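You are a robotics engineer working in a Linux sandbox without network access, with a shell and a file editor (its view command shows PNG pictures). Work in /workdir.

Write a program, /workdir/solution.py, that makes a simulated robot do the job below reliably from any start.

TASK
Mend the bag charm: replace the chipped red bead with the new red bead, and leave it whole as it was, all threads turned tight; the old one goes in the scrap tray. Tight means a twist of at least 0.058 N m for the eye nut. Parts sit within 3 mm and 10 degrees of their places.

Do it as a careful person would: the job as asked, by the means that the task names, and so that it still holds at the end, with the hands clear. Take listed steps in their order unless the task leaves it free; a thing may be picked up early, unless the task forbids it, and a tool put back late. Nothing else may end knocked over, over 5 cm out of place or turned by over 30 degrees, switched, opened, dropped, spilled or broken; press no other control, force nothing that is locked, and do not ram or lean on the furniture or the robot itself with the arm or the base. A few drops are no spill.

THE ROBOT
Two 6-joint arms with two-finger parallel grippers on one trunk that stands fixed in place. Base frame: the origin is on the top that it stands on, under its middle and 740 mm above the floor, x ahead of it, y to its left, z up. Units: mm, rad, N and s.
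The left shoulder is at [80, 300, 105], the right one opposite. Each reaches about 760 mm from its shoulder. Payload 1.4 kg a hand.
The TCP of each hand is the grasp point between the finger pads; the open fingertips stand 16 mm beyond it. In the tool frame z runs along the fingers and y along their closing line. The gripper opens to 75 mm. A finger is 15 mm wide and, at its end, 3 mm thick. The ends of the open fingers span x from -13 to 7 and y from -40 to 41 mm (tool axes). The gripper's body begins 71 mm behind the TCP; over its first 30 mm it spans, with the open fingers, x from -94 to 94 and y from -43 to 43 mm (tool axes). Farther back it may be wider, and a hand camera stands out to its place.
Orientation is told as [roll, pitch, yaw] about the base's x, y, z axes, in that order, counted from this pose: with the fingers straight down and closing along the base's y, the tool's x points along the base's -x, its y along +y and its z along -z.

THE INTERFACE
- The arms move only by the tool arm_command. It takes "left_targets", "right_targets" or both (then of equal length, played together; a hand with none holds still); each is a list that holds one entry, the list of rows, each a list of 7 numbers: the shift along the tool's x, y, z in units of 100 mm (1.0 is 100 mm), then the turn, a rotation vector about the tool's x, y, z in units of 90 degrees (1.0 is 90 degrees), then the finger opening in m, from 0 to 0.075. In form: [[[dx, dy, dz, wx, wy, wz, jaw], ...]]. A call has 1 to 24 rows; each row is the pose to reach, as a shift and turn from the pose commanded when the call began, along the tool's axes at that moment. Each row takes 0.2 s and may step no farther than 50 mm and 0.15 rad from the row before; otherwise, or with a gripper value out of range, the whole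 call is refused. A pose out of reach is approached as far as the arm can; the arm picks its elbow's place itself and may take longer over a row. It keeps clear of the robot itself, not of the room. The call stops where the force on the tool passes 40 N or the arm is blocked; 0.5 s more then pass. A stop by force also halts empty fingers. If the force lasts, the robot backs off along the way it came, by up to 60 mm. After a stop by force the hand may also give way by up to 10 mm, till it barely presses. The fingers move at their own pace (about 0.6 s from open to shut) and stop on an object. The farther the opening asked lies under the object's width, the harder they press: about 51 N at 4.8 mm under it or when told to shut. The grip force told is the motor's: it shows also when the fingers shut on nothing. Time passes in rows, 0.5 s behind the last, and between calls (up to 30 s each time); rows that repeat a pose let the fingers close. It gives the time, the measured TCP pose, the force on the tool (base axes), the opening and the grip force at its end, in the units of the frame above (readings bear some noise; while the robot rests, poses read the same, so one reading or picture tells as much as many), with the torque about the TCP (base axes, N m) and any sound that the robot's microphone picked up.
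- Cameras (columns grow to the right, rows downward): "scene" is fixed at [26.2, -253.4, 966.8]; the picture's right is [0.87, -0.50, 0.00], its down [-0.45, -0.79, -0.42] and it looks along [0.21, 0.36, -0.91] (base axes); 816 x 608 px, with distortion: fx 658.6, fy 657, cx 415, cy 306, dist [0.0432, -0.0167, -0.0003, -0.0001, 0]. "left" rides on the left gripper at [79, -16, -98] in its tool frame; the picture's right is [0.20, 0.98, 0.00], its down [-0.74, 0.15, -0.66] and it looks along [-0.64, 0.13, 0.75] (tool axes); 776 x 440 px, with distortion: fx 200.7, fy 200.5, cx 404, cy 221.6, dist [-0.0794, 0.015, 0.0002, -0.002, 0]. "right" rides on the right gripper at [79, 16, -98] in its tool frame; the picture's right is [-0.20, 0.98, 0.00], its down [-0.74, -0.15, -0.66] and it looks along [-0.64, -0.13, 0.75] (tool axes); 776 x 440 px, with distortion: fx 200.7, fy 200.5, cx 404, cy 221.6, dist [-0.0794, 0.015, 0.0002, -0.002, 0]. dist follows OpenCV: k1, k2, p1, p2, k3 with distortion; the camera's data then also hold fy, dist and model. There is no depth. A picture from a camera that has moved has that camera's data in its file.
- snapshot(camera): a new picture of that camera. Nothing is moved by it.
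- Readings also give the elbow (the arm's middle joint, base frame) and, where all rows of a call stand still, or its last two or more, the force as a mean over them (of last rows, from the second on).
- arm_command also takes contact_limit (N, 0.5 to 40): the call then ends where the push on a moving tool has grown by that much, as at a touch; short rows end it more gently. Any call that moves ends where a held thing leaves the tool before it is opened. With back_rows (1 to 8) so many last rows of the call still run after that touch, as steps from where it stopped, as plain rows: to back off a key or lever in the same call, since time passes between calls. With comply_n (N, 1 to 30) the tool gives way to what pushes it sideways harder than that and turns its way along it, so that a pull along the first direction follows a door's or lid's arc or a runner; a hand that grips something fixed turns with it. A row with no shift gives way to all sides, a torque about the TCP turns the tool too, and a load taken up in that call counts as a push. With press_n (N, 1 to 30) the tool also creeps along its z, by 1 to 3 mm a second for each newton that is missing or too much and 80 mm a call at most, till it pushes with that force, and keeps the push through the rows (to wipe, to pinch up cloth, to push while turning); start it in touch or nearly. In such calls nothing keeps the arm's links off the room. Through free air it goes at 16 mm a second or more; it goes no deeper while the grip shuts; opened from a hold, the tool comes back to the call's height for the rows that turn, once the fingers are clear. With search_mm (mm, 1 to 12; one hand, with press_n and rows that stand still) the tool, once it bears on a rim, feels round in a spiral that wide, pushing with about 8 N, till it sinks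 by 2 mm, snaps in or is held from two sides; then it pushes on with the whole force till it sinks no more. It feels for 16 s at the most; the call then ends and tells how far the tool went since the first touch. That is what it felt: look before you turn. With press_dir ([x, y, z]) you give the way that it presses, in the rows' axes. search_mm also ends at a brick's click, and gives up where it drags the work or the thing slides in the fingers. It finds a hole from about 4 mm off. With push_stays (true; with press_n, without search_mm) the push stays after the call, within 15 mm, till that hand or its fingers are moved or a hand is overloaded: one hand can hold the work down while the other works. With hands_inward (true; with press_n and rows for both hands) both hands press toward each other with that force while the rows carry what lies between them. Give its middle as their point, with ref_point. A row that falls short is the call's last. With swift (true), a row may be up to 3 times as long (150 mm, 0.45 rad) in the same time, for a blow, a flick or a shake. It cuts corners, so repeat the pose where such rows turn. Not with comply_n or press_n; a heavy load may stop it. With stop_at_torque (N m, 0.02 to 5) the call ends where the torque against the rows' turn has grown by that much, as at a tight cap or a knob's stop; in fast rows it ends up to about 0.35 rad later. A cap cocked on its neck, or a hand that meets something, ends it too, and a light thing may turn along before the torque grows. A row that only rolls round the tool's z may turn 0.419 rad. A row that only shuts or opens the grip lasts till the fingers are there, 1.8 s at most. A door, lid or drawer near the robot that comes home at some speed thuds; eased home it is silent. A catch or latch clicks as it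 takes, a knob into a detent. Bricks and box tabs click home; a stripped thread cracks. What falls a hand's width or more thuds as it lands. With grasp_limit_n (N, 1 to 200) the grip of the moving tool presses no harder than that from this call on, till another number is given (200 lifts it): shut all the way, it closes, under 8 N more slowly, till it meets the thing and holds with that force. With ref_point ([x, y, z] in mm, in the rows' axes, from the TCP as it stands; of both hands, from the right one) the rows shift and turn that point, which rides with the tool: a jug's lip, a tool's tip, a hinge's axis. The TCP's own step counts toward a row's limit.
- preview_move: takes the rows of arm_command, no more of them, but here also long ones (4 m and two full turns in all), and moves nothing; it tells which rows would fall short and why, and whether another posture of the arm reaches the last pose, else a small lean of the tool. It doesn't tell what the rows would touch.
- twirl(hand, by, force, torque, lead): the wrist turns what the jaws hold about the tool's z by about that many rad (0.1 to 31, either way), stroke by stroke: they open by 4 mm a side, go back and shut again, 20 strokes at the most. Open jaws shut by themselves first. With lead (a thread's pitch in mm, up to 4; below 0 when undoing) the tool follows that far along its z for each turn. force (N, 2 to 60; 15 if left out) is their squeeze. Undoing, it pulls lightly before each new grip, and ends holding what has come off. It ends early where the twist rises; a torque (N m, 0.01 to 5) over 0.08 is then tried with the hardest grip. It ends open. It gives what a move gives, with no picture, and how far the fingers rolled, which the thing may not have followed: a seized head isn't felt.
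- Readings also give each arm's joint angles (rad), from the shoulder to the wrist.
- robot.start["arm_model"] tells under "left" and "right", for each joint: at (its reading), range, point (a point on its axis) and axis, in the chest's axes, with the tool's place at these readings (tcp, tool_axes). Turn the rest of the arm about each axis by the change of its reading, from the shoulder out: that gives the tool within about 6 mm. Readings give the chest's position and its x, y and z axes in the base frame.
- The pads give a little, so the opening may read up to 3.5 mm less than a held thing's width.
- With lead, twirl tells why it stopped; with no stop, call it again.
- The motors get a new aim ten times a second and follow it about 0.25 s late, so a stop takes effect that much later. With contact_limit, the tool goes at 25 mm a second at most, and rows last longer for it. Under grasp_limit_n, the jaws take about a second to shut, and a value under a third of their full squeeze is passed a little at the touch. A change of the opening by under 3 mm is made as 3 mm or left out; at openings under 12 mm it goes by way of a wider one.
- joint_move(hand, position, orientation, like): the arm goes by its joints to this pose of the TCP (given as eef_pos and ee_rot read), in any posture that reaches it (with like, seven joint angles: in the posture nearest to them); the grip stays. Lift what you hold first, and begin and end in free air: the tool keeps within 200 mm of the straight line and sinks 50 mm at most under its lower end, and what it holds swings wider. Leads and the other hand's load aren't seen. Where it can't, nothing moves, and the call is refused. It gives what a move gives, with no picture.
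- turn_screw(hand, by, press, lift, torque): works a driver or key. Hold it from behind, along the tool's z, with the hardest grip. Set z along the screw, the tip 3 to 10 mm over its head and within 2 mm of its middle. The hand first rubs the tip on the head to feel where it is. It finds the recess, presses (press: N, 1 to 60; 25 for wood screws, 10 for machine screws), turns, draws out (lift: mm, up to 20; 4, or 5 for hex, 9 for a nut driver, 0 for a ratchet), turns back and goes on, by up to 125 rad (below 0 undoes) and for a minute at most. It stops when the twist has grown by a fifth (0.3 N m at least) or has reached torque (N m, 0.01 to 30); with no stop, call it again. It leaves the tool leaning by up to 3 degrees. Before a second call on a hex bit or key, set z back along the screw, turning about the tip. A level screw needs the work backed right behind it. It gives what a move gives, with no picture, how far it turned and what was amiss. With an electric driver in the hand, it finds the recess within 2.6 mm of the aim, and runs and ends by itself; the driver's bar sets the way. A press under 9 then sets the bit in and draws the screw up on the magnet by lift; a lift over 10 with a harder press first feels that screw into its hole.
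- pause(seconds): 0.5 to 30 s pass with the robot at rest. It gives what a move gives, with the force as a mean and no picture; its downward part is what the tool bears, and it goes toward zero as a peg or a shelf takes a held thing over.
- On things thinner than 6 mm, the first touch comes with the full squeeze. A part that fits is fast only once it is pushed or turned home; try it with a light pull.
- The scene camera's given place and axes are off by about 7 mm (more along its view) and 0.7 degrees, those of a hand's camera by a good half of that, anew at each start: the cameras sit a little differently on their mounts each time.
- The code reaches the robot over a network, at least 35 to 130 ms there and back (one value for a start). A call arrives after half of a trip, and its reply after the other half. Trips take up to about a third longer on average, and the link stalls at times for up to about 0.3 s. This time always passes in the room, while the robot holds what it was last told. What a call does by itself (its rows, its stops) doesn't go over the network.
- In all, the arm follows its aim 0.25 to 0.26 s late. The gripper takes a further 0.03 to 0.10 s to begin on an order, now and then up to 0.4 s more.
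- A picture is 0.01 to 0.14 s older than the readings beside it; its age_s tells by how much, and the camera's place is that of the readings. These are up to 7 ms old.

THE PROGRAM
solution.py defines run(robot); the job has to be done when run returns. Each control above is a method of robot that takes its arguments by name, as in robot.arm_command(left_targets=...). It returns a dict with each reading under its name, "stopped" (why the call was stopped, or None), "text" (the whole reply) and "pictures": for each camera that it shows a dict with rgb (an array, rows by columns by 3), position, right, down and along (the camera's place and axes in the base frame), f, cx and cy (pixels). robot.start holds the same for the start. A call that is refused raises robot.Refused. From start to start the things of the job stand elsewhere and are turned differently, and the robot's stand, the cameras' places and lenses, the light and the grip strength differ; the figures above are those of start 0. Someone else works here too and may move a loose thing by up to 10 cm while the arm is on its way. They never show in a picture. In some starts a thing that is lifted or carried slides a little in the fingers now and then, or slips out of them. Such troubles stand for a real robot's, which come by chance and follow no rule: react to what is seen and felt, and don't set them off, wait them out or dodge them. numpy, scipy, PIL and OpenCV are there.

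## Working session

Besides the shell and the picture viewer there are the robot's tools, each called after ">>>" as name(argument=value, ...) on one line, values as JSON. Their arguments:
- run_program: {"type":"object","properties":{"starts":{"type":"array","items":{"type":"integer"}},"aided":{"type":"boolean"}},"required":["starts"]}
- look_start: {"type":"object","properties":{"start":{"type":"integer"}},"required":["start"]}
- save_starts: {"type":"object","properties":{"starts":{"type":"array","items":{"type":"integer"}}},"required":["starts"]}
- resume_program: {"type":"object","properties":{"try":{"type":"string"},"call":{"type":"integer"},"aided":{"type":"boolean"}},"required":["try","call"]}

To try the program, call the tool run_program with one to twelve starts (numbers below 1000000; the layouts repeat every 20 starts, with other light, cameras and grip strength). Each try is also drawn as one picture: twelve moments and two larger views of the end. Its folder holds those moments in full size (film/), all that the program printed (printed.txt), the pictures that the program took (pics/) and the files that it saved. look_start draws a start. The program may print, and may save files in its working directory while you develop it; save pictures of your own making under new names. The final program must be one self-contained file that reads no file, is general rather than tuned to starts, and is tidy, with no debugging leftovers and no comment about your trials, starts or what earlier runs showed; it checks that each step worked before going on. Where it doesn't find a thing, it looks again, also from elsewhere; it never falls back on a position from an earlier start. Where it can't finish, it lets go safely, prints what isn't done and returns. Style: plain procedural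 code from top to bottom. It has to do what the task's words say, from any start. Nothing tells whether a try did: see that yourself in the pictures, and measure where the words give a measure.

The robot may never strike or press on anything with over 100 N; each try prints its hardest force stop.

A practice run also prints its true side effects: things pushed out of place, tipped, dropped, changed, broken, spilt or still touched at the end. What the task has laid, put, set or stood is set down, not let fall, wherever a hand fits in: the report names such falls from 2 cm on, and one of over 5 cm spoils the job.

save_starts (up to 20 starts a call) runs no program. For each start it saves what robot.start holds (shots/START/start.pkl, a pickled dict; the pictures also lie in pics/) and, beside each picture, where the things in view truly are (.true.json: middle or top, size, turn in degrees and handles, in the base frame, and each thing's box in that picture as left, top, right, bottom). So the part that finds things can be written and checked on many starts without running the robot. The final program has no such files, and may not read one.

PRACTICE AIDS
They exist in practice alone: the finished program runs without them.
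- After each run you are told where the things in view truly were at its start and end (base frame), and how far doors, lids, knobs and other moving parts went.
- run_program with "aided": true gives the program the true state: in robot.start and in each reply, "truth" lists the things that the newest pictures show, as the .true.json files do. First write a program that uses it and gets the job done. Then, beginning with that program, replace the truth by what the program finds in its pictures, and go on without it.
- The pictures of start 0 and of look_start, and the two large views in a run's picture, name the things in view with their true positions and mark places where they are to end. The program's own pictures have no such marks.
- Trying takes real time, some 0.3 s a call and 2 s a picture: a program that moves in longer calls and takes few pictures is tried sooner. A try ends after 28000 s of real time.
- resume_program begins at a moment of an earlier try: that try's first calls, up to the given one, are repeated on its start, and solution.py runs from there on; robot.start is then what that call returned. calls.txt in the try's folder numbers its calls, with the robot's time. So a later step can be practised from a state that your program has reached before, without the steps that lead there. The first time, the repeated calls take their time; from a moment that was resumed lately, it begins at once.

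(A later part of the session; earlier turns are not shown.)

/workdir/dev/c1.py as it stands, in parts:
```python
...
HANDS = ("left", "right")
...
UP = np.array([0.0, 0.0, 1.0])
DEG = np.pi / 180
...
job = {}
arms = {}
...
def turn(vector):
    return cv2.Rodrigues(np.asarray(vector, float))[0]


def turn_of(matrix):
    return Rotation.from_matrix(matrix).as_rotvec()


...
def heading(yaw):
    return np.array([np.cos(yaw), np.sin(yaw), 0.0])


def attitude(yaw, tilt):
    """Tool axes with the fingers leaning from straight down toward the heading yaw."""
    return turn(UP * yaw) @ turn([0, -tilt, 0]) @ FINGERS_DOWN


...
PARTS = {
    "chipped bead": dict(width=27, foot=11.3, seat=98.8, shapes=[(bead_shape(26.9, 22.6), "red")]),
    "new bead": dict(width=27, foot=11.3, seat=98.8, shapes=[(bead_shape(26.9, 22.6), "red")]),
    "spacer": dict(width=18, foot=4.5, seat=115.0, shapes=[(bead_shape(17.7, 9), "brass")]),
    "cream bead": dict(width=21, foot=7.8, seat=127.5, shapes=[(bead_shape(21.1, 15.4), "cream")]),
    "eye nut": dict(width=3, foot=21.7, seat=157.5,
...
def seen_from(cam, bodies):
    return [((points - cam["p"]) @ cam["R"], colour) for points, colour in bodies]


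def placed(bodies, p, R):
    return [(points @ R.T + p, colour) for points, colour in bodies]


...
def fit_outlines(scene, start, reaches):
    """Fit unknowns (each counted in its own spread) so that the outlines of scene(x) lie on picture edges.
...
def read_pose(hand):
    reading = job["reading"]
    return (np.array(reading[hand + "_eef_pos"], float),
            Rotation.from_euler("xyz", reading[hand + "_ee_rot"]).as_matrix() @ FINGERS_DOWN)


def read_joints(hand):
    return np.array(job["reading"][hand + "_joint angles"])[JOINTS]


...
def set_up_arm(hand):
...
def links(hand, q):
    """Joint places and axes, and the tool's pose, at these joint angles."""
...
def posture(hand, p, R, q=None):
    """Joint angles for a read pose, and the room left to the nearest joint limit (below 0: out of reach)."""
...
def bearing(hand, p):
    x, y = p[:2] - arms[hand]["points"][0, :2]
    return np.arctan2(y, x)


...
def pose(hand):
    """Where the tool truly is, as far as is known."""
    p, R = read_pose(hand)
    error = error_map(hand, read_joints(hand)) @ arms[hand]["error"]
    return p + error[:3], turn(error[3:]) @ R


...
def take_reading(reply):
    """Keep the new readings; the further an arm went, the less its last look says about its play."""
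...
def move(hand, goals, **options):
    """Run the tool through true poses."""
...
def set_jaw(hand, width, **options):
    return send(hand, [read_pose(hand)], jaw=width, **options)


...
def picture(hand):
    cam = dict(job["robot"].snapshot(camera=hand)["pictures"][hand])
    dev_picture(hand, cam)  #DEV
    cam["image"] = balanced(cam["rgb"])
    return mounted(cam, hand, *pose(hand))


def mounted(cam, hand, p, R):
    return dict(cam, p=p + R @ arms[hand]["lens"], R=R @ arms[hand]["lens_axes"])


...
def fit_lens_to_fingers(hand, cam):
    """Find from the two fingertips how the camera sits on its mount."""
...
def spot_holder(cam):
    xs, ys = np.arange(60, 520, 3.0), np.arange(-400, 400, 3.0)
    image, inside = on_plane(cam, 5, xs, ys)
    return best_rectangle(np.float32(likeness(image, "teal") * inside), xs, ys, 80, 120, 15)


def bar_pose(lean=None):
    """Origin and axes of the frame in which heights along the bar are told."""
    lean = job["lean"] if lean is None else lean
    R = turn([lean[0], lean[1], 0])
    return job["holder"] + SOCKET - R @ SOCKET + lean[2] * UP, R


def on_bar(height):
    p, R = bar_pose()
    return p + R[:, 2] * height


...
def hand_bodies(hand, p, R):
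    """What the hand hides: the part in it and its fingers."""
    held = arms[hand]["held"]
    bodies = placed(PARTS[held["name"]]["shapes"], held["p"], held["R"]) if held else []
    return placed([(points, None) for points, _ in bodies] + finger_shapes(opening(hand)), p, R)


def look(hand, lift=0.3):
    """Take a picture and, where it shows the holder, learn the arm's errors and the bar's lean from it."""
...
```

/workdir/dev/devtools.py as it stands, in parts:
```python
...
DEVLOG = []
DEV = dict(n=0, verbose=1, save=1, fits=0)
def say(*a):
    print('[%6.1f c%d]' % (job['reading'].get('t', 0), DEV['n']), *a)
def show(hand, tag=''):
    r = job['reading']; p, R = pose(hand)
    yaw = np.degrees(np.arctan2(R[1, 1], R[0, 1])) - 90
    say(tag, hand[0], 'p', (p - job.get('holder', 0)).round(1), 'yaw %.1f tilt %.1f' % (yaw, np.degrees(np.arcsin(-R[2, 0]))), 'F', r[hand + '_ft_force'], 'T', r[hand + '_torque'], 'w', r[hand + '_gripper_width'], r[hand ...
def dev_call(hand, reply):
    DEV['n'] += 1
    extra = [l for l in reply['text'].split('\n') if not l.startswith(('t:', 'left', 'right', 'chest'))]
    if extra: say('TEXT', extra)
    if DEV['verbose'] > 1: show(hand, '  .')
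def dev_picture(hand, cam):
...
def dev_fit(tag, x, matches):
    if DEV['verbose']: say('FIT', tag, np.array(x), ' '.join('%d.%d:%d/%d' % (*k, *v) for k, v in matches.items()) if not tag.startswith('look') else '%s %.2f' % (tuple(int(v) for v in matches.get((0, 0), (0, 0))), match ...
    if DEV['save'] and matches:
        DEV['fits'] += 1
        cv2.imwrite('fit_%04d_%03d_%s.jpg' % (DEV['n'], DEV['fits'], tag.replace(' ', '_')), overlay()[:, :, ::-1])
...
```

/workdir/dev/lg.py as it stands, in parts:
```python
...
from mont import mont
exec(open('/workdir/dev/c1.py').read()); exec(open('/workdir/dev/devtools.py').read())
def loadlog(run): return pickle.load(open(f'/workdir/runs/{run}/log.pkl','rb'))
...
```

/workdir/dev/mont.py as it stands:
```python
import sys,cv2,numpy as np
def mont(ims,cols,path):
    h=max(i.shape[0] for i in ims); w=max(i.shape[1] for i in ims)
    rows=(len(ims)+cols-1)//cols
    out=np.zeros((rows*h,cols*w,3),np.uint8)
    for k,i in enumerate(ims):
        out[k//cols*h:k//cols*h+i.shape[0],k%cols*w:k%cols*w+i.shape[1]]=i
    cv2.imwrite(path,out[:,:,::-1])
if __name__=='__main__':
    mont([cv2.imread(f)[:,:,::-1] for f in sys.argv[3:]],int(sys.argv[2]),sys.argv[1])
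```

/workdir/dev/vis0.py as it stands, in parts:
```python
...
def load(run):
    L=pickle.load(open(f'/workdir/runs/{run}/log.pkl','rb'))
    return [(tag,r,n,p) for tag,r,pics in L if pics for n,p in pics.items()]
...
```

>>> resume_program(try="006_start3", call=20)

```text
start 3: the program ran to its end; ended at 23 s after 2 calls; force stops 0; side effects: charm eye is still touched; picture: runs/007_start3/film.png
truly, at the start (base frame, mm): wooden bead middle [255.0, 100.0, 50.0], turned -90.0 degrees; turquoise bead middle [255.0, 100.0, 69.0], turned -90.0 degrees; brass spacer bead middle [255.0, 100.0, 83.0], turned -90.0 degrees; red bead middle [273.0, -17.0, 16.0], turned -89.0 degrees; brass spacer bead middle [255.0, 100.0, 115.0], turned -90.0 degrees; cream bead middle [255.0, 100.0, 128.0], turned -90.0 degrees; eye nut middle [255.0, 100.0, 152.0], turned -90.0 degrees; chipped red bead middle [255.0, 100.0, 99.0], turned -90.0 degrees; charm scrap top [280.0, -160.0, 4.0], turned -90.0 degrees; bead sorting tray middle [285.0, 295.0, 5.0], turned -90.0 degrees; scrap tray middle [280.0, -160.0, 9.0], turned -90.0 degrees; charm bar middle [255.0, 100.0, 80.0], turned -90.0 degrees; leaflet middle [627.0, 100.0, 203.0], turned -90.0 degrees; new bead tray middle [273.0, -17.0, 5.0], turned -89.0 degrees
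truly, at the end (base frame, mm): wooden bead middle [255.0, 100.0, 50.0], turned -88.0 degrees; turquoise bead middle [255.0, 100.0, 69.0], turned -88.0 degrees; brass spacer bead middle [255.0, 100.0, 83.0], turned -88.0 degrees; red bead middle [273.0, -17.0, 16.0], turned -89.0 degrees; brass spacer bead middle [255.0, 99.0, 115.0], turned -88.0 degrees; cream bead middle [255.0, 99.0, 128.0], turned -88.0 degrees; eye nut middle [255.0, 99.0, 152.0], turned -63.0 degrees; chipped red bead middle [255.0, 100.0, 99.0], turned -88.0 degrees; charm scrap top [280.0, -160.0, 4.0], turned -90.0 degrees; new bead tray middle [273.0, -17.0, 5.0], turned -89.0 degrees; charm bar middle [255.0, 100.0, 80.0], turned -88.0 degrees; scrap tray middle [280.0, -160.0, 9.0], turned -90.0 degrees; bead sorting tray middle [285.0, 295.0, 5.0], turned -90.0 degrees; leaflet middle [627.0, 100.0, 203.0], turned -90.0 degrees
t_eef_pos: [252.1, 105.1, 167.1]
left_ee_rot: [-0.03, -0.337, -1.513]
left_ft_force: [-0.1, 0.6, 2.4]
left_mean force: [0.72, 2.09, 2.28]
left_torque: [0.05, -0.06, 0.04]
left_gripper_width: 3.4
left_gripper_force: 21.8
left_joint angles: [0.747, -0.07, 0.0, 1.712, 1.272, 1.318, -0.744]
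left_elbow: [61.2, 299.1, 367.9]
right_eef_pos: [278.9, -21.8, 121.6]
right_ee_rot: [-0.049, -0.443, 0.581]
right_ft_force: [0.2, -1.1, -0.4]
right_mean force: [-0.65, -1.39, -0.98]
right_torque: [-0.08, 0.03, 0.02]
right_gripper_width: 75.0
right_gripper_force: 0.0
right_joint angles: [0.958, 0.099, 0.0, 1.749, 0.895, 1.775, 0.346]
right_elbow: [87.1, -261.9, 368.0]
left joints allow a turn about the tool's z of: [0.0, -2.967]
chest position: [-0.2, -0.0, 105.0]
chest axes: [[1.0, 0.0, 0.0], [0.0, 1.0, 0.0], [0.0, 0.0, 1.0]]
left hand would fall short: row 5, 6, 7, 8, 9, 10, 11, 12 (row 5: the arm would meet the other arm; short by 1.0 mm and 0.157 rad; no clear posture reaches the last pose from here; it does with the tool turned by [-0.244, -0.017, -0.07] rad about the base axes)
t: 22.9
left_eef_pos: [251.8, 103.7, 167.1]
left_ee_rot: [-0.033, -0.345, -1.012]
left_ft_force: [1.6, -0.2, 3.4]
left_torque: [0.06, -0.04, -0.04]
left_gripper_width: 3.4
left_gripper_force: 21.8
left_joint angles: [0.764, -0.119, 0.0, 1.765, 1.168, 1.456, -0.236]
left_elbow: [52.0, 308.0, 367.1]
left hand out of reach, approached as far as the arm can: row 5 (row 5: the arm would meet the other arm; short by 1.0 mm and 0.14 rad)
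right_eef_pos: [279.9, -22.5, 121.5]
right_ee_rot: [-0.051, -0.447, 0.566]
right_ft_force: [-0.7, -2.3, -1.5]
right_torque: [-0.08, 0.02, -0.06]
right_gripper_width: 75.0
right_gripper_force: 0.2
right_joint angles: [0.956, 0.099, 0.0, 1.747, 0.895, 1.784, 0.36]
right_elbow: [87.1, -261.9, 368.0]
left joints allow a turn about the tool's z of: [0.0, -2.443]
chest position: [-0.2, -0.0, 105.0]
chest axes: [[1.0, 0.0, 0.0], [0.0, 1.0, 0.0], [0.0, 0.0, 1.0]]
dict_keys(['stopped', 'text', 't', 'left_eef_pos', 'left_ee_rot', 'left_ft_force', 'left_torque', 'left_gripper_width', 'left_gripper_force', 'left_joint angles', 'left_elbow', 'left hand out of reach, approached as far as the arm can', 'right_eef_pos', 'right_ee_rot', 'right_ft_force', 'right_torque', 'right_gripper_width', 'right_gripper_force', 'right_joint angles', 'right_elbow', "left joints allow a turn about the tool's z of", 'chest position', 'chest axes', 'pictures'])
import sys,cv2,numpy as np
def mont(ims,
```

```bash
cd /workdir/dev; cat ../runs/007_start3/calls.txt | tail -4; cat >> devtools.py <<'EOF'
CALLS = []
class Proxy:
    def __init__(self, robot, n=0):
        self.robot, self.start, self.Refused, self.n = robot, robot.start, robot.Refused, n
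    def __getattr__(self, name):
        def call(**kw):
            self.n += 1
            r = getattr(self.robot, name)(**kw)
            CALLS.append((self.n, name, kw, {k: v for k, v in r.items() if k not in ('pictures',)}))
            return r
        return call
def checkpoint(tag, **extra):
    n = job['robot'].n
    pickle.dump((dict((k, v) for k, v in job.items() if k not in ('robot', 'last_fit', 'views')), arms, extra), open('state_%d.pkl' % n, 'wb'))
    say('CHECKPOINT', tag, n)
def reload(robot, run, n):
    j, a, extra = pickle.load(open('/workdir/runs/%s/state_%d.pkl' % (run, n), 'rb'))
    job.update(j, robot=Proxy(robot, n)); arms.update(a)
    return extra
def dump():
    pickle.dump(DEVLOG, open('log.pkl', 'wb')); pickle.dump(CALLS, open('calls.pkl', 'wb'))
EOF
python3 - <<'EOF'
s=open('/workdir/dev/devtools.py').read()
s=s.replace("DEV['n']), *a)","job['robot'].n), *a)").replace("    DEV['n'] += 1\n","    DEV['n'] = job['robot'].n\n")
s=s.replace("    if extra: say('TEXT', extra)\n","    extra += [l for l in reply['text'].split('\\n') if 'out of reach' in l]\n    if extra: say('TEXT', extra)\n")
open('/workdir/dev/devtools.py','w').write(s)
EOF
cat > e5.py <<'EOF'
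def begin(robot):
    job.update(robot=Proxy(robot),reading=robot.start,lean=np.zeros(3),threaded=['chipped bead','spacer','cream bead','eye nut'])
    for h in HANDS: set_up_arm(h)
    for h,s in zip(HANDS,(1,-1)):
        p,R=pose(h)
        move(h,[(p+[-40,0,40],attitude(0,8*DEG)),(np.array([270,s*230,190.]),attitude(-s*55*DEG,10*DEG))],rest=1)
        cam=picture(h); say('lens',fit_lens_to_fingers(h,cam))
        if 'holder' not in job:
            c,yaw,sc=spot_holder(mounted(cam,h,*pose(h))); say('holder',c,np.degrees(yaw),sc)
            job['holder'],job['holder_yaw']=c,yaw
        look(h)
def grip_pose(point,R,G): return point-R@G,R
def run(robot):
  try:
    begin(robot)
    h='left'; C=job['holder']; b=bearing(h,C); T=20*DEG; G=np.array([1,0,12.5])
    move(h,[(pose(h)[0]*[1,1,0]+[0,0,215],attitude(b,25*DEG)),grip_pose(C+200*UP,attitude(b,25*DEG),G)],jaw=35); look(h)
    checkpoint('above')
    rng=np.random.default_rng(0)
    q0=read_joints(h); c=np.zeros(6); out=[]
    def go(c1,n=1):
        nonlocal c
        _,_,p0,R0=links(h,q0+c); _,_,p1,R1=links(h,q0+c1)
        row=[*(R0.T@(p1-p0)/100),*(turn_of(R0.T@R1)/(np.pi/2)),0.035]
        r=job['robot'].arm_command(left_targets=[[list(map(float,row))]*n]); take_reading(r); c=c1
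        out.append((c1,read_joints(h)-q0,read_pose(h),r['left_ft_force'],r['left_torque'],read_joints('right'),read_pose('right')))
    S=np.array([.004,.004,.004,.008,.008,.008])
    for k in range(6): go(c)
    for k in list(range(0,6))+list(range(6,-6,-1))+list(range(-6,1)): go(S*k)
    for k in range(6): go(c)
    for k in range(60): go(c*0.8+S*rng.normal(size=6)*1.5, 1 if k<30 else 3)
    pickle.dump((q0,out),open('play.pkl','wb'))
  finally:
    dump()
EOF
cat c1.py devtools.py e5.py > ../solution.py
```

```text
19 19.0 s arm_command
20 21.2 s arm_command
21 21.3 s preview_move
22 22.9 s arm_command
```

>>> run_program(starts=[3])

```text
start 3: the program ran to its end; ended at 98 s after 105 calls; force stops 0; side effects: none; picture: runs/008_start3/film.png
truly, at the start (base frame, mm): wooden bead middle [255.0, 100.0, 50.0], turned -90.0 degrees; turquoise bead middle [255.0, 100.0, 69.0], turned -90.0 degrees; brass spacer bead middle [255.0, 100.0, 83.0], turned -90.0 degrees; red bead middle [273.0, -17.0, 16.0], turned -89.0 degrees; brass spacer bead middle [255.0, 100.0, 115.0], turned -90.0 degrees; cream bead middle [255.0, 100.0, 128.0], turned -90.0 degrees; eye nut middle [255.0, 100.0, 152.0], turned -90.0 degrees; chipped red bead middle [255.0, 100.0, 99.0], turned -90.0 degrees; charm scrap top [280.0, -160.0, 4.0], turned -90.0 degrees; bead sorting tray middle [285.0, 295.0, 5.0], turned -90.0 degrees; scrap tray middle [280.0, -160.0, 9.0], turned -90.0 degrees; charm bar middle [255.0, 100.0, 80.0], turned -90.0 degrees; leaflet middle [627.0, 100.0, 203.0], turned -90.0 degrees; new bead tray middle [273.0, -17.0, 5.0], turned -89.0 degrees
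truly, at the end (base frame, mm): wooden bead middle [255.0, 100.0, 50.0], turned -90.0 degrees; turquoise bead middle [255.0, 100.0, 69.0], turned -90.0 degrees; brass spacer bead middle [255.0, 100.0, 83.0], turned -90.0 degrees; red bead middle [273.0, -17.0, 16.0], turned -89.0 degrees; brass spacer bead middle [255.0, 100.0, 115.0], turned -90.0 degrees; cream bead middle [255.0, 100.0, 128.0], turned -90.0 degrees; eye nut middle [255.0, 100.0, 152.0], turned -90.0 degrees; chipped red bead middle [255.0, 100.0, 99.0], turned -90.0 degrees; charm scrap top [280.0, -160.0, 4.0], turned -90.0 degrees; charm bar middle [255.0, 100.0, 80.0], turned -90.0 degrees; scrap tray middle [280.0, -160.0, 9.0], turned -90.0 degrees; new bead tray middle [273.0, -17.0, 5.0], turned -89.0 degrees; bead sorting tray middle [285.0, 295.0, 5.0], turned -90.0 degrees; leaflet middle [627.0, 100.0, 203.0], turned -90.0 degrees
[   2.8 c2] FIT fingers [ 0.52 -0.74  7.46] 0.0:25/25 0.1:35/35
[   2.8 c2] lens True
[   2.8 c2] holder [261. 104.   0.] 2.0 0.7127684
[   2.8 c3] FIT look left [-0.02  0.21  0.17 -0.29 -0.35 -0.43  0.1   0.02  0.02] (125, 128) 0.88
[   6.2 c5] FIT fingers [-3.01 -0.69 -4.32] 0.0:37/40 0.1:30/30
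[   6.2 c5] lens True
[   6.2 c6] FIT look right [ 0.5   0.32  0.36  0.33 -0.51 -0.38  0.01 -0.03 -0.01] (87, 89) 0.91
[   8.6 c8] FIT look left [ 1.47 -0.44 -1.72  0.78 -0.03 -0.43 -0.08 -0.07 -0.09] (113, 113) 0.83
[   8.6 c8] CHECKPOINT above 8
```

```bash
cd /workdir/dev; cat > t7.py <<'EOF'
import pickle,numpy as np
np.set_printoptions(precision=1,suppress=True,linewidth=200)
q0,out=pickle.load(open('../runs/008_start3/play.pkl','rb'))
print(q0)
for i,o in enumerate(out[:42]):
    print(i,(o[0]*1000).round(0).astype(int),(o[1]*1000).round(0).astype(int),o[2][0]-out[0][2][0],o[3],'R',((o[5]-out[0][5])*1000).round(0).astype(int))
import matplotlib; matplotlib.use('Agg'); import matplotlib.pyplot as plt
c=np.array([o[0] for o in out]); q=np.array([o[1] for o in out])
f,a=plt.subplots(6,1,figsize=(14,13))
for j in range(6): a[j].plot(c[:,j]*1000,'.-'); a[j].plot(q[:,j]*1000,'.-'); a[j].grid()
plt.tight_layout(); plt.savefig('/tmp/p.png',dpi=80)
EOF
python3 t7.py
```

```text
[ 0.8 -0.1  1.6  1.2  1.6  0. ]
0 [0 0 0 0 0 0] [ 0  0  0  0 -2  0] [0. 0. 0.] [-0.9, 2.2, -1.5] R [0 0 0 0 0 0]
1 [0 0 0 0 0 0] [ 0  0  0  0 -2  0] [ 0.  -0.1  0. ] [-0.1, 1.3, -2.3] R [0 0 0 0 0 0]
2 [0 0 0 0 0 0] [ 0  0  0  0 -2  0] [ 0.  -0.1  0. ] [-0.6, 1.5, -1.2] R [0 0 0 0 0 0]
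3 [0 0 0 0 0 0] [ 0  0 -2  0 -2  0] [ 0.  -0.1  0.1] [-1.2, 2.3, -1.2] R [2 0 0 0 0 0]
4 [0 0 0 0 0 0] [ 0  0 -2  0 -2  0] [ 0.  -0.1  0.1] [-1.2, 1.1, -0.4] R [2 0 0 0 0 0]
5 [0 0 0 0 0 0] [ 0  0 -2  0 -2  0] [ 0.  -0.2  0.1] [-0.9, 2.2, -1.1] R [2 0 0 0 0 0]
6 [0 0 0 0 0 0] [ 0  0 -2  0 -2  0] [ 0.  -0.2  0.1] [-0.8, 2.1, -1.5] R [2 0 0 0 0 0]
7 [4 4 4 8 8 8] [ 5 -2  4 -2 12 11] [-0.2  0.4 -1. ] [2.9, -1.6, 4.3] R [2 0 2 0 0 0]
8 [ 8  8  8 16 16 16] [ 9  1  9  7 19 16] [-1.9  2.2 -3.5] [0.4, 1.7, -1.6] R [2 0 2 0 0 0]
9 [12 12 12 24 24 24] [12  3 16 12 29 25] [-2.7  3.9 -6.3] [1.0, 0.5, 0.3] R [2 0 2 0 0 0]
10 [16 16 16 32 32 32] [18  8 16 21 36 34] [-4.3  4.8 -8.2] [0.4, 0.3, 1.1] R [2 0 2 0 0 0]
11 [20 20 20 40 40 40] [21 17 16 31 42 41] [ -6.1   5.9 -10.7] [2.5, -0.4, 2.6] R [2 0 2 0 0 0]
12 [24 24 24 48 48 48] [21 17 26 35 49 46] [ -7.3   8.4 -13.7] [0.0, -0.2, 1.3] R [2 0 2 0 0 0]
13 [20 20 20 40 40 40] [19 19 25 37 47 46] [ -7.    8.3 -13.5] [-1.1, 1.3, -1.2] R [2 0 2 0 0 0]
14 [16 16 16 32 32 32] [16 19 21 33 42 42] [ -5.7   7.4 -12.4] [-0.3, 0.5, -0.7] R [2 0 2 0 0 0]
15 [12 12 12 24 24 24] [12 12 18 24 35 30] [-4.2  6.1 -9.4] [-0.2, 0.2, -0.7] R [2 0 2 0 0 0]
16 [ 8  8  8 16 16 16] [11  7 12 12 28 23] [-2.   4.  -6.5] [-3.6, 1.8, -3.4] R [2 0 2 0 0 0]
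17 [4 4 4 8 8 8] [ 7  7 11  7 21 16] [-1.1  2.6 -5.1] [-0.9, 1.2, -3.1] R [2 0 2 0 0 0]
18 [0 0 0 0 0 0] [ 4  3  7 -2 14  9] [ 0.6  1.2 -2.9] [-0.8, 0.2, -1.7] R [2 0 2 0 0 0]
19 [-4 -4 -4 -8 -8 -8] [-2 -2  5 -9  7  2] [ 2.   0.4 -1. ] [0.0, -0.5, -0.2] R [2 0 2 0 0 0]
20 [ -8  -8  -8 -16 -16 -16] [-12  -6   2 -19  -7 -12] [ 4.7 -0.7  2.1] [-1.3, 0.3, -1.5] R [2 0 2 0 0 0]
21 [-12 -12 -12 -24 -24 -24] [-16 -11  -3 -26 -16 -21] [ 6.  -2.   5.3] [-2.8, -0.9, -0.9] R [2 0 2 0 0 0]
22 [-16 -16 -16 -32 -32 -32] [-17 -14  -7 -35 -23 -29] [ 7.2 -3.6  7.4] [-2.1, -0.8, -0.5] R [2 0 2 0 0 0]
23 [-20 -20 -20 -40 -40 -40] [-14 -18 -12 -40 -30 -31] [ 7.2 -6.3 10.7] [0.3, 0.0, -3.5] R [2 0 2 0 0 0]
24 [-24 -24 -24 -48 -48 -48] [-21 -20 -24 -44 -40 -41] [ 9.3 -8.  15.6] [3.8, -2.3, 1.6] R [2 0 2 0 0 0]
25 [-20 -20 -20 -40 -40 -40] [-17 -25 -21 -47 -33 -40] [ 9.1 -7.1 15.6] [0.1, 0.2, 0.4] R [2 0 2 0 0 0]
26 [-16 -16 -16 -32 -32 -32] [-19 -25 -12 -44 -33 -34] [ 8.  -5.8 12.9] [0.9, 0.0, 2.4] R [2 0 2 0 0 0]
27 [-12 -12 -12 -24 -24 -24] [-16 -20 -10 -31 -25 -28] [ 6.2 -3.7  9.6] [-0.2, 0.5, -0.5] R [2 0 2 0 0 0]
28 [ -8  -8  -8 -16 -16 -16] [ -9 -14  -7 -26 -11 -17] [ 5.5 -2.9  7.3] [0.1, 1.5, -0.2] R [2 0 2 0 0 0]
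29 [-4 -4 -4 -8 -8 -8] [ -5 -13  -3 -18  -4 -10] [ 3.5 -1.4  4.6] [0.6, 1.2, -0.3] R [2 0 2 0 0 0]
30 [0 0 0 0 0 0] [  0  -9   2 -11   5  -3] [1.7 0.  2.1] [0.1, 0.8, 0.8] R [2 0 2 0 0 0]
31 [0 0 0 0 0 0] [  0  -9   2 -11   5  -3] [1.7 0.  2.1] [0.0, -0.4, 0.8] R [2 0 2 0 0 0]
32 [0 0 0 0 0 0] [  0  -9   2 -11   5  -3] [1.7 0.  2.1] [-0.6, -0.3, 0.2] R [2 0 2 0 0 0]
33 [0 0 0 0 0 0] [  0  -9   2 -11   5  -3] [1.7 0.  2. ] [0.4, 0.0, 1.0] R [2 0 2 0 0 0]
34 [0 0 0 0 0 0] [  0  -9   2 -11   5  -3] [1.7 0.  2. ] [0.1, 1.1, 0.4] R [2 0 2 0 0 0]
35 [0 0 0 0 0 0] [  0  -9   2 -11   5  -3] [1.7 0.  2. ] [0.0, 0.0, 0.1] R [2 0 2 0 0 0]
36 [0 0 0 0 0 0] [  0  -9   2 -11   5  -3] [1.6 0.  2. ] [-0.2, 0.4, -0.2] R [2 0 2 0 0 0]
37 [ 1 -1  4  1 -6  4] [-2 -7  7 -9  3  0] [1.1 0.3 0.1] [0.3, 0.3, 0.4] R [2 0 2 0 0 0]
38 [  8   5  -1 -14 -13   4] [  4  -4   9 -19  -2   4] [ 1.1 -2.9 -0.7] [0.5, 1.2, -0.8] R [2 0 2 0 0 0]
39 [ -7   3  -8 -20 -17  -1] [ -9   0   4 -26 -11   0] [ 4.5 -3.6  0.4] [-4.1, 2.1, -3.4] R [2 0 2 0 0 0]
40 [ -3   8  -7   0 -21   4] [ -9   1   0 -11 -16   0] [ 2.1 -2.1  0.1] [-2.9, 2.1, -2.3] R [2 0 2 0 0 0]
41 [  3   7 -10 -11 -23   6] [ -3   5  -9 -11 -14   6] [ 2.3 -4.2  1.3] [1.7, 0.6, 0.1] R [2 0 2 0 0 0]Traceback (most recent call last):
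  File "/workdir/dev/t7.py", line 7, in <module>
    import matplotlib; matplotlib.use('Agg'); import matplotlib.pyplot as plt
    ^^^^^^^^^^^^^^^^^
ModuleNotFoundError: No module named 'matplotlib'
```

```bash
cd /workdir/dev; cat > t7.py <<'EOF'
import pickle,numpy as np
from lg import *
np.set_printoptions(precision=1,suppress=True,linewidth=200)
j,a,_=pickle.load(open('../runs/008_start3/state_8.pkl','rb')); job.update(j); arms.update(a)
q0,out=pickle.load(open('../runs/008_start3/play.pkl','rb'))
c=np.array([o[0] for o in out])*1000
q=np.array([posture('left',*o[2],q0+o[1])[0] for o in out]); q=(q-q[6])*1000
for jn in range(6):
    best=None
    for d in np.arange(0,14,.25):
        for s0 in (-1,0,1):
            y=s0*d; Y=[]
            for x in c[:,jn]: y=np.clip(y,x-d,x+d); Y.append(y)
            r=(q[:,jn]-np.array(Y))[7:]; 
            if best is None or r.std()<best[0]: best=(r.std(),d,r)
    r=best[2]; print(jn,'resid',best[0].round(2),'delta',best[1],'autocorr',np.corrcoef(r[1:],r[:-1])[0,1].round(2),'1row',r[30:60].std().round(2),'3rows',r[60:].std().round(2),'noplay',(q-c)[7:,jn].std().round(2))
P=np.array([o[2][0] for o in out]); Pc=np.array([links('left',q0+x/1000)[2] for x in c])
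E=P-Pc; print(E[37:].std(0)); print((E[37:]-E[37:].mean(0)).T)
print((q-c)[37:].T)
print(np.array([np.linalg.norm(links('left',q0+np.eye(6)[k]*.001)[2]-links('left',q0)[2]) for k in range(6)])*10)
EOF
python3 t7.py
```

```text
0 resid 3.25 delta 1.75 autocorr 0.71 1row 2.63 3rows 2.36 noplay 3.56
1 resid 2.43 delta 4.5 autocorr 0.52 1row 2.35 3rows 2.77 noplay 4.33
2 resid 3.38 delta 3.0 autocorr 0.35 1row 3.32 3rows 3.69 noplay 4.4
3 resid 3.02 delta 3.75 autocorr 0.15 1row 2.73 3rows 3.88 noplay 4.58
4 resid 2.56 delta 4.25 autocorr 0.24 1row 2.35 3rows 2.48 noplay 4.23
5 resid 2.67 delta 4.0 autocorr 0.44 1row 2.32 3rows 2.66 noplay 4.35
[1.1 1.1 1.3]
[[ 0.7 -0.6 -1.6  0.5  0.1  0.4  1.   0.5  0.   1.   0.6  0.3  1.8 -0.1 -0.2 -2.4 -1.5 -0.7  0.8  2.4 -0.2 -0.1  0.2  0.1 -0.3  0.3 -0.6  0.9  1.1  1.4  1.8  1.   2.5  0.1  0.9 -0.5 -0.4 -0.1 -0.6
  -1.1  0.  -2.   0.4 -0.7 -0.8 -0.3 -0.9 -1.2 -3.2 -0.8 -1.3  0.4  1.8  0.6  0.6  0.1  0.5 -1.7 -0.2 -0.5]
 [-0.4  2.2  0.4  0.2  1.6 -1.2 -1.1  0.1  0.7 -0.3 -1.7  1.5  0.  -0.4 -1.2 -0.  -0.  -0.7 -0.6 -1.9  0.9  1.1 -0.7 -1.7  0.7  1.1  1.3  0.1 -0.7  0.5  0.1  0.3  0.7  2.1  0.7  0.4 -1.  -1.7 -1.7
   0.6 -0.8  0.4  0.9  1.1  1.   2.3 -1.   0.4 -0.1 -0.8 -0.1 -2.2 -0.8 -0.8 -0.3 -1.6 -0.2  1.3  0.5  0.8]
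 [ 1.7  0.1 -2.   0.6  0.   0.2  0.8  1.6  1.6  0.2 -0.4  0.5  0.4  1.8  0.7 -0.4 -3.  -1.2 -0.8  1.1  1.2 -0.1  1.6  3.  -0.7 -2.3 -0.8  0.6  2.6 -0.8 -1.   2.   0.4 -0.4 -0.7  0.5 -1.9 -1.5 -0.7
  -3.5 -1.5  0.8  1.1  0.  -0.4 -0.6 -2.3 -2.6 -0.8  0.9  1.7  0.7  0.9  1.1  0.9 -0.3  0.4 -0.1 -0.3 -0.6]]
[[ -2.9  -5.5  -1.2  -7.   -7.4  -5.6  -1.7  -8.   -9.   -5.   -3.  -12.8  -9.9  -2.7   1.3   1.3  -3.6  -0.5  -5.6  -6.5  -8.   -6.7  -7.3  -3.6  -3.7 -10.3  -7.6  -9.4 -10.   -9.   -7.7  -6.5
  -10.6  -7.2  -9.1  -8.4  -7.3  -3.9  -4.6   0.3  -5.5  -2.9  -6.4  -3.8  -1.8  -8.   -2.7  -1.3  -0.6   1.5  -4.5  -3.8  -7.7  -3.6  -4.5  -3.4  -4.3  -3.7  -5.3  -8.2]
 [ -3.2  -7.4  -1.9  -4.2   0.5   2.1  -0.3  -4.6  -1.6  -1.4   7.2  -0.9   5.1  -5.1  -3.3  -5.8   1.9   6.9   5.3   3.7  -0.3   1.2  -4.   -7.   -0.9   0.6   3.2  -1.6  -4.5   0.2   7.3  -1.1
   -1.4  -2.4  -1.   -5.9  -0.1  -3.9   2.8   3.4  -0.4  -8.7  -2.8  -5.4  -0.9  -3.6   1.   -2.3  -3.8  -4.9  -4.8  -0.1   5.9   1.6  -0.8   5.5   3.6  -1.5  -6.8  -6.4]
 [  0.9   9.4  11.7   5.6   1.5   1.3   1.6   2.4  -1.4   4.6  -1.4   1.7  -3.    2.2   4.6   9.9  12.    0.3   1.6  -2.1  -1.7   1.6   2.    0.5   6.2  11.2   1.4   3.5  -0.3   6.7   0.2  -2.8
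    3.9   5.8   7.    7.3  11.   13.8   3.6  11.8  10.1   8.3   1.8   7.9   4.7   7.6  11.1  14.8   8.8   5.5   1.8   3.2  -5.   -1.8   1.2  -0.4  -1.8   3.   11.3  11.6]
 [ -7.9  -3.7  -5.2  -9.1   1.4  -7.1 -10.   -7.2   0.   -9.9  -5.5  -0.4  -3.3  -6.8  -9.9  -4.9  -5.7   0.1  -5.7 -12.4   1.7   0.2  -8.4 -11.4  -4.1  -7.6   3.6  -8.2  -9.7  -9.5  -4.5  -3.
  -10.7  -1.   -7.6  -7.3 -11.7 -18.2  -7.2  -3.8 -11.8  -4.7  -3.4  -4.7  -0.9  -1.   -9.9  -8.2  -1.   -8.5  -2.2 -12.5  -4.1  -4.6  -6.2  -4.9  -1.7   4.  -10.8  -9. ]
 [  9.5  12.    7.1   4.2   8.6  -0.2   9.9   1.5   1.6   9.4   4.8  -0.2   4.2   8.9   9.1   4.8   0.6   6.7   4.3   4.4   5.    6.8  -1.8   0.    8.1   3.2   4.8   3.2  -1.9   6.6   7.3   8.1
    9.9   8.4   4.1  -1.9  -3.2   0.3  -4.7  13.8   1.9   3.    8.6  10.5  13.5   9.1   2.5  10.4  -2.4   9.9   0.7   1.3   5.8   6.6   8.5   2.8   7.9   6.3   7.4   0.2]
 [ -4.6   0.4  -0.   -6.8  -1.8  -6.6  -4.5 -10.   -2.4   2.1   0.2  -3.1  -4.4   5.2  -6.9  -6.   -3.8  -4.6  -5.   -3.8   4.3  -0.8  -6.7  -6.1  -7.1  -0.2   0.5   2.1  -4.8  -3.7  -9.7  -2.5
   -1.8 -12.3  -7.   -6.7   1.5  -0.3  -5.9   3.2  -0.6   1.5  -1.2   1.9   4.9   1.1   3.    5.4  -5.5  -0.3  -0.1   4.1   1.6  -3.7   0.8   1.6  -1.7   0.3   2.8  -5.9]]
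[2.8 2.8 3.3 2.4 1.7 0.4]
```

```bash
cd /workdir/dev; cat > e6.py <<'EOF'
def grip_pose(point,R,G): return point-R@G,R
def watch_pose(hand, dist=215, off=45*DEG, tilt=30*DEG, height=200):
    tip=job['holder']+144*UP
    b=bearing(hand,tip); side=1 if hand=='left' else -1
    R=attitude(b+side*(off-12*DEG),tilt)
    lens=job['holder']-dist*heading(b)+height*UP
    return lens-R@arms[hand]['lens'],R
def see_nut(cam,hand,z,yaw):
    def scene(x):
        p,R=bar_pose()
        return [(cam,seen_from(cam,placed(PARTS['eye nut']['shapes'],on_bar(z+x[0])+[x[2]*.4,x[3]*.4,0],R@turn(UP*(yaw+x[1]*.1)))+hand_bodies(hand,*pose(hand))))]
    x,cov,m=fit_outlines(scene,np.zeros(4),[4,2.5,1.5,1.5]); dev_fit('nut',[z+x[0],np.degrees(yaw+x[1]*.1),x[2]*.4,x[3]*.4],m)
    return z+x[0],yaw+x[1]*.1
def run(robot):
  try:
    reload(robot,'008_start3',8)
    h='left'; C=job['holder']; b=bearing(h,C); T=20*DEG; G=np.array([1,0,12.5])
    # tiny steps
    for step in (0.02,0.2):
        out=[]
        for k in range(8):
            r=job['robot'].arm_command(left_targets=[[[step/100,0,0,0,0,0,0.035]]]); take_reading(r); out.append(read_pose(h)[0])
        print(step,(np.array(out)-out[0]).T)
    move('right',[watch_pose('right')]); look('right'); show('right')
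    yaw=job['holder_yaw']-90*DEG
    move(h,[grip_pose(C+180*UP,attitude(yaw,T),G)]); look(h)
    z=157.5; ring=yaw
    job['threaded'].pop()
    move(h,[grip_pose(on_bar(z),attitude(yaw,T),G)],pace=10)
    DEV['verbose']=0
    for k in range(32):
        cam=look(h); z,_=see_nut(cam,h,z,ring)
        if k%4==0 or z>161: picture('right')
        checkpoint('stroke %d z %.2f'%(k,z),z=z,ring=ring,k=k)
        goal=grip_pose(on_bar(z),attitude(yaw,T),G)
        errs=[]
        for t in range(4):
            e=pose(h)[0]-goal[0]; errs.append(e.round(1).tolist())
            if np.linalg.norm(e)<1.3: break
            move(h,[(goal[0]+0.2*e,goal[1])],pace=15)
        if k<6: print(errs)
        set_jaw(h,0,grasp_limit_n=20); show(h,'shut')
        move(h,[grip_pose(on_bar(z+0.3*a/90),attitude(yaw+a*DEG,T),G) for a in range(15,91,15)],pace=40); show(h,'turned')
        ring+=90*DEG
        if z>160:
            p,R=pose(h); move(h,[(p+5*UP,R)],pace=4); show(h,'lift'); look(h,lift=3); say('lean',job['lean'])
            if job['lean'][2]<1 and pose(h)[0][2]>p[2]+2.5:
                say('FREE'); break
            move(h,[(p,R)],pace=4); job['lean'][2]=0
        set_jaw(h,33)
        move(h,[grip_pose(on_bar(z),attitude(yaw+a*DEG,T),G) for a in (60,30,0)])
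    checkpoint('free',z=z,ring=ring,k=k)
    p,R=pose(h); move(h,[(p+8*UP,R)],pace=8); look(h,lift=3); picture('right')
    move(h,[(p+25*UP,R)],pace=8); look(h,lift=3); picture('right')
    checkpoint('up',z=z,ring=ring,k=k)
  finally:
    dump()
EOF
cat c1.py devtools.py e6.py > ../solution.py
```

```text
(no output)
```

>>> resume_program(try="008_start3", call=8)

```text
start 3: the program ran to its end; ended at 326 s after 195 calls; force stops 0; side effects: charm eye is still touched; picture: runs/009_start3/film.png
truly, at the start (base frame, mm): wooden bead middle [255.0, 100.0, 50.0], turned -90.0 degrees; turquoise bead middle [255.0, 100.0, 69.0], turned -90.0 degrees; brass spacer bead middle [255.0, 100.0, 83.0], turned -90.0 degrees; red bead middle [273.0, -17.0, 16.0], turned -89.0 degrees; brass spacer bead middle [255.0, 100.0, 115.0], turned -90.0 degrees; cream bead middle [255.0, 100.0, 128.0], turned -90.0 degrees; eye nut middle [255.0, 100.0, 152.0], turned -90.0 degrees; chipped red bead middle [255.0, 100.0, 99.0], turned -90.0 degrees; charm scrap top [280.0, -160.0, 4.0], turned -90.0 degrees; bead sorting tray middle [285.0, 295.0, 5.0], turned -90.0 degrees; scrap tray middle [280.0, -160.0, 9.0], turned -90.0 degrees; charm bar middle [255.0, 100.0, 80.0], turned -90.0 degrees; leaflet middle [627.0, 100.0, 203.0], turned -90.0 degrees; new bead tray middle [273.0, -17.0, 5.0], turned -89.0 degrees
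truly, at the end (base frame, mm): wooden bead middle [255.0, 100.0, 50.0], turned -88.0 degrees; turquoise bead middle [255.0, 100.0, 69.0], turned -88.0 degrees; brass spacer bead middle [255.0, 100.0, 83.0], turned -88.0 degrees; red bead middle [273.0, -17.0, 16.0], turned -89.0 degrees; brass spacer bead middle [255.0, 100.0, 115.0], turned -88.0 degrees; cream bead middle [255.0, 100.0, 128.0], turned -87.0 degrees; eye nut middle [252.0, 100.0, 184.0], turned 90.0 degrees; chipped red bead middle [255.0, 100.0, 99.0], turned -88.0 degrees; charm scrap top [280.0, -160.0, 4.0], turned -90.0 degrees; new bead tray middle [273.0, -17.0, 5.0], turned -89.0 degrees; charm bar middle [255.0, 100.0, 80.0], turned -89.0 degrees; scrap tray middle [280.0, -160.0, 9.0], turned -90.0 degrees; bead sorting tray middle [285.0, 295.0, 5.0], turned -90.0 degrees; leaflet middle [627.0, 100.0, 203.0], turned -90.0 degrees
2.6, -0.9, -0.1] T [-0.04, 0.03, -0.07] w 3.0 22.9 
[ 251.8 c156] CHECKPOINT stroke 21 z 159.23 156
[ 254.9 c158] shut l p [ -0.2   3.1 172.2] yaw -88.4 tilt 20.0 F [0.2, 0.1, 1.8] T [0.04, 0.02, 0.01] w 18.6 19.3 
[ 257.9 c159] turned l p [ -2.7   0.4 172.4] yaw 1.8 tilt 19.9 F [-1.2, 2.4, 0.3] T [0.01, 0.0, -0.11] w 18.6 18.8 
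[ 262.5 c162] CHECKPOINT stroke 22 z 159.47 162
[ 266.2 c164] shut l p [ -0.8   3.1 171.5] yaw -88.4 tilt 20.0 F [-1.5, 0.8, 0.3] T [-0.01, 0.0, 0.02] w 3.2 22.7 
[ 269.2 c165] turned l p [ -2.8   0.1 172. ] yaw 1.7 tilt 20.3 F [-0.2, 2.6, 0.3] T [-0.03, 0.0, -0.07] w 3.2 22.4 
[ 273.8 c168] CHECKPOINT stroke 23 z 159.92 168
[ 276.4 c170] shut l p [  0.1   3.4 171.8] yaw -88.2 tilt 20.3 F [-0.5, -1.8, -0.6] T [0.01, -0.04, 0.03] w 18.6 18.6 
[ 279.4 c171] turned l p [ -2.4  -0.1 172. ] yaw 1.7 tilt 20.0 F [-1.2, 2.9, 0.3] T [-0.04, -0.02, -0.07] w 18.6 18.6 
[ 284.0 c175] CHECKPOINT stroke 24 z 159.66 175
[ 287.2 c176] shut l p [ -0.6   2.6 171.6] yaw -87.8 tilt 19.5 F [-0.5, 1.3, -0.2] T [-0.01, 0.03, 0.01] w 3.2 21.8 
[ 290.2 c177] turned l p [ -3.3   1.  172.2] yaw 1.9 tilt 19.9 F [-0.6, 2.3, -0.4] T [-0.04, 0.01, -0.05] w 3.2 22.7 
[ 294.8 c180] CHECKPOINT stroke 25 z 159.67 180
[ 297.4 c182] shut l p [  0.3   2.6 172.7] yaw -88.0 tilt 20.2 F [1.3, -1.5, 3.3] T [0.05, 0.04, 0.08] w 17.9 18.2 
[ 299.4 c183] TEXT ['stopped in row 5 (left hand): the held thing left the tool; the commanded pose is now the measured one']
[ 299.4 c183] turned l p [ -2.4   2.5 171.5] yaw -57.9 tilt 19.9 F [-0.8, 1.2, -0.3] T [0.02, -0.01, -0.05] w 3.0 21.7 stopped in row 5 (left hand): the held thing left the tool; the commanded pose is now the measured one
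[ 304.0 c186] CHECKPOINT stroke 26 z 159.69 186
[ 307.7 c188] shut l p [ -0.3   3.  172.4] yaw -88.2 tilt 20.1 F [-1.0, -0.9, 0.0] T [0.0, -0.03, -0.04] w 3.2 22.6 
[ 310.7 c189] turned l p [ -2.3  -0.3 172.9] yaw 1.8 tilt 20.3 F [-1.2, 3.0, -0.3] T [-0.02, 0.02, -0.08] w 3.2 22.1 
[ 315.3 c192] CHECKPOINT stroke 27 z 160.08 192
[ 318.1 c194] shut l p [  0.3   2.  172.1] yaw -88.3 tilt 20.1 F [0.2, 0.1, 0.3] T [0.04, -0.04, 0.01] w 18.6 19.1 
[ 321.1 c195] turned l p [ -3.3  -0.6 172.6] yaw 1.5 tilt 20.0 F [-0.6, -0.1, 0.0] T [-0.05, -0.01, -0.06] w 18.6 19.2 
[ 322.1 c196] lift l p [ -3.7  -0.6 176.3] yaw 1.5 tilt 19.7 F [-0.4, 1.8, -0.9] T [-0.03, -0.01, -0.03] w 18.6 18.9 
[ 322.1 c197] lean [ 0.    0.01 -1.19]
[ 322.1 c197] FREE
[ 322.1 c197] CHECKPOINT free 197
[ 325.4 c203] CHECKPOINT up 203
```

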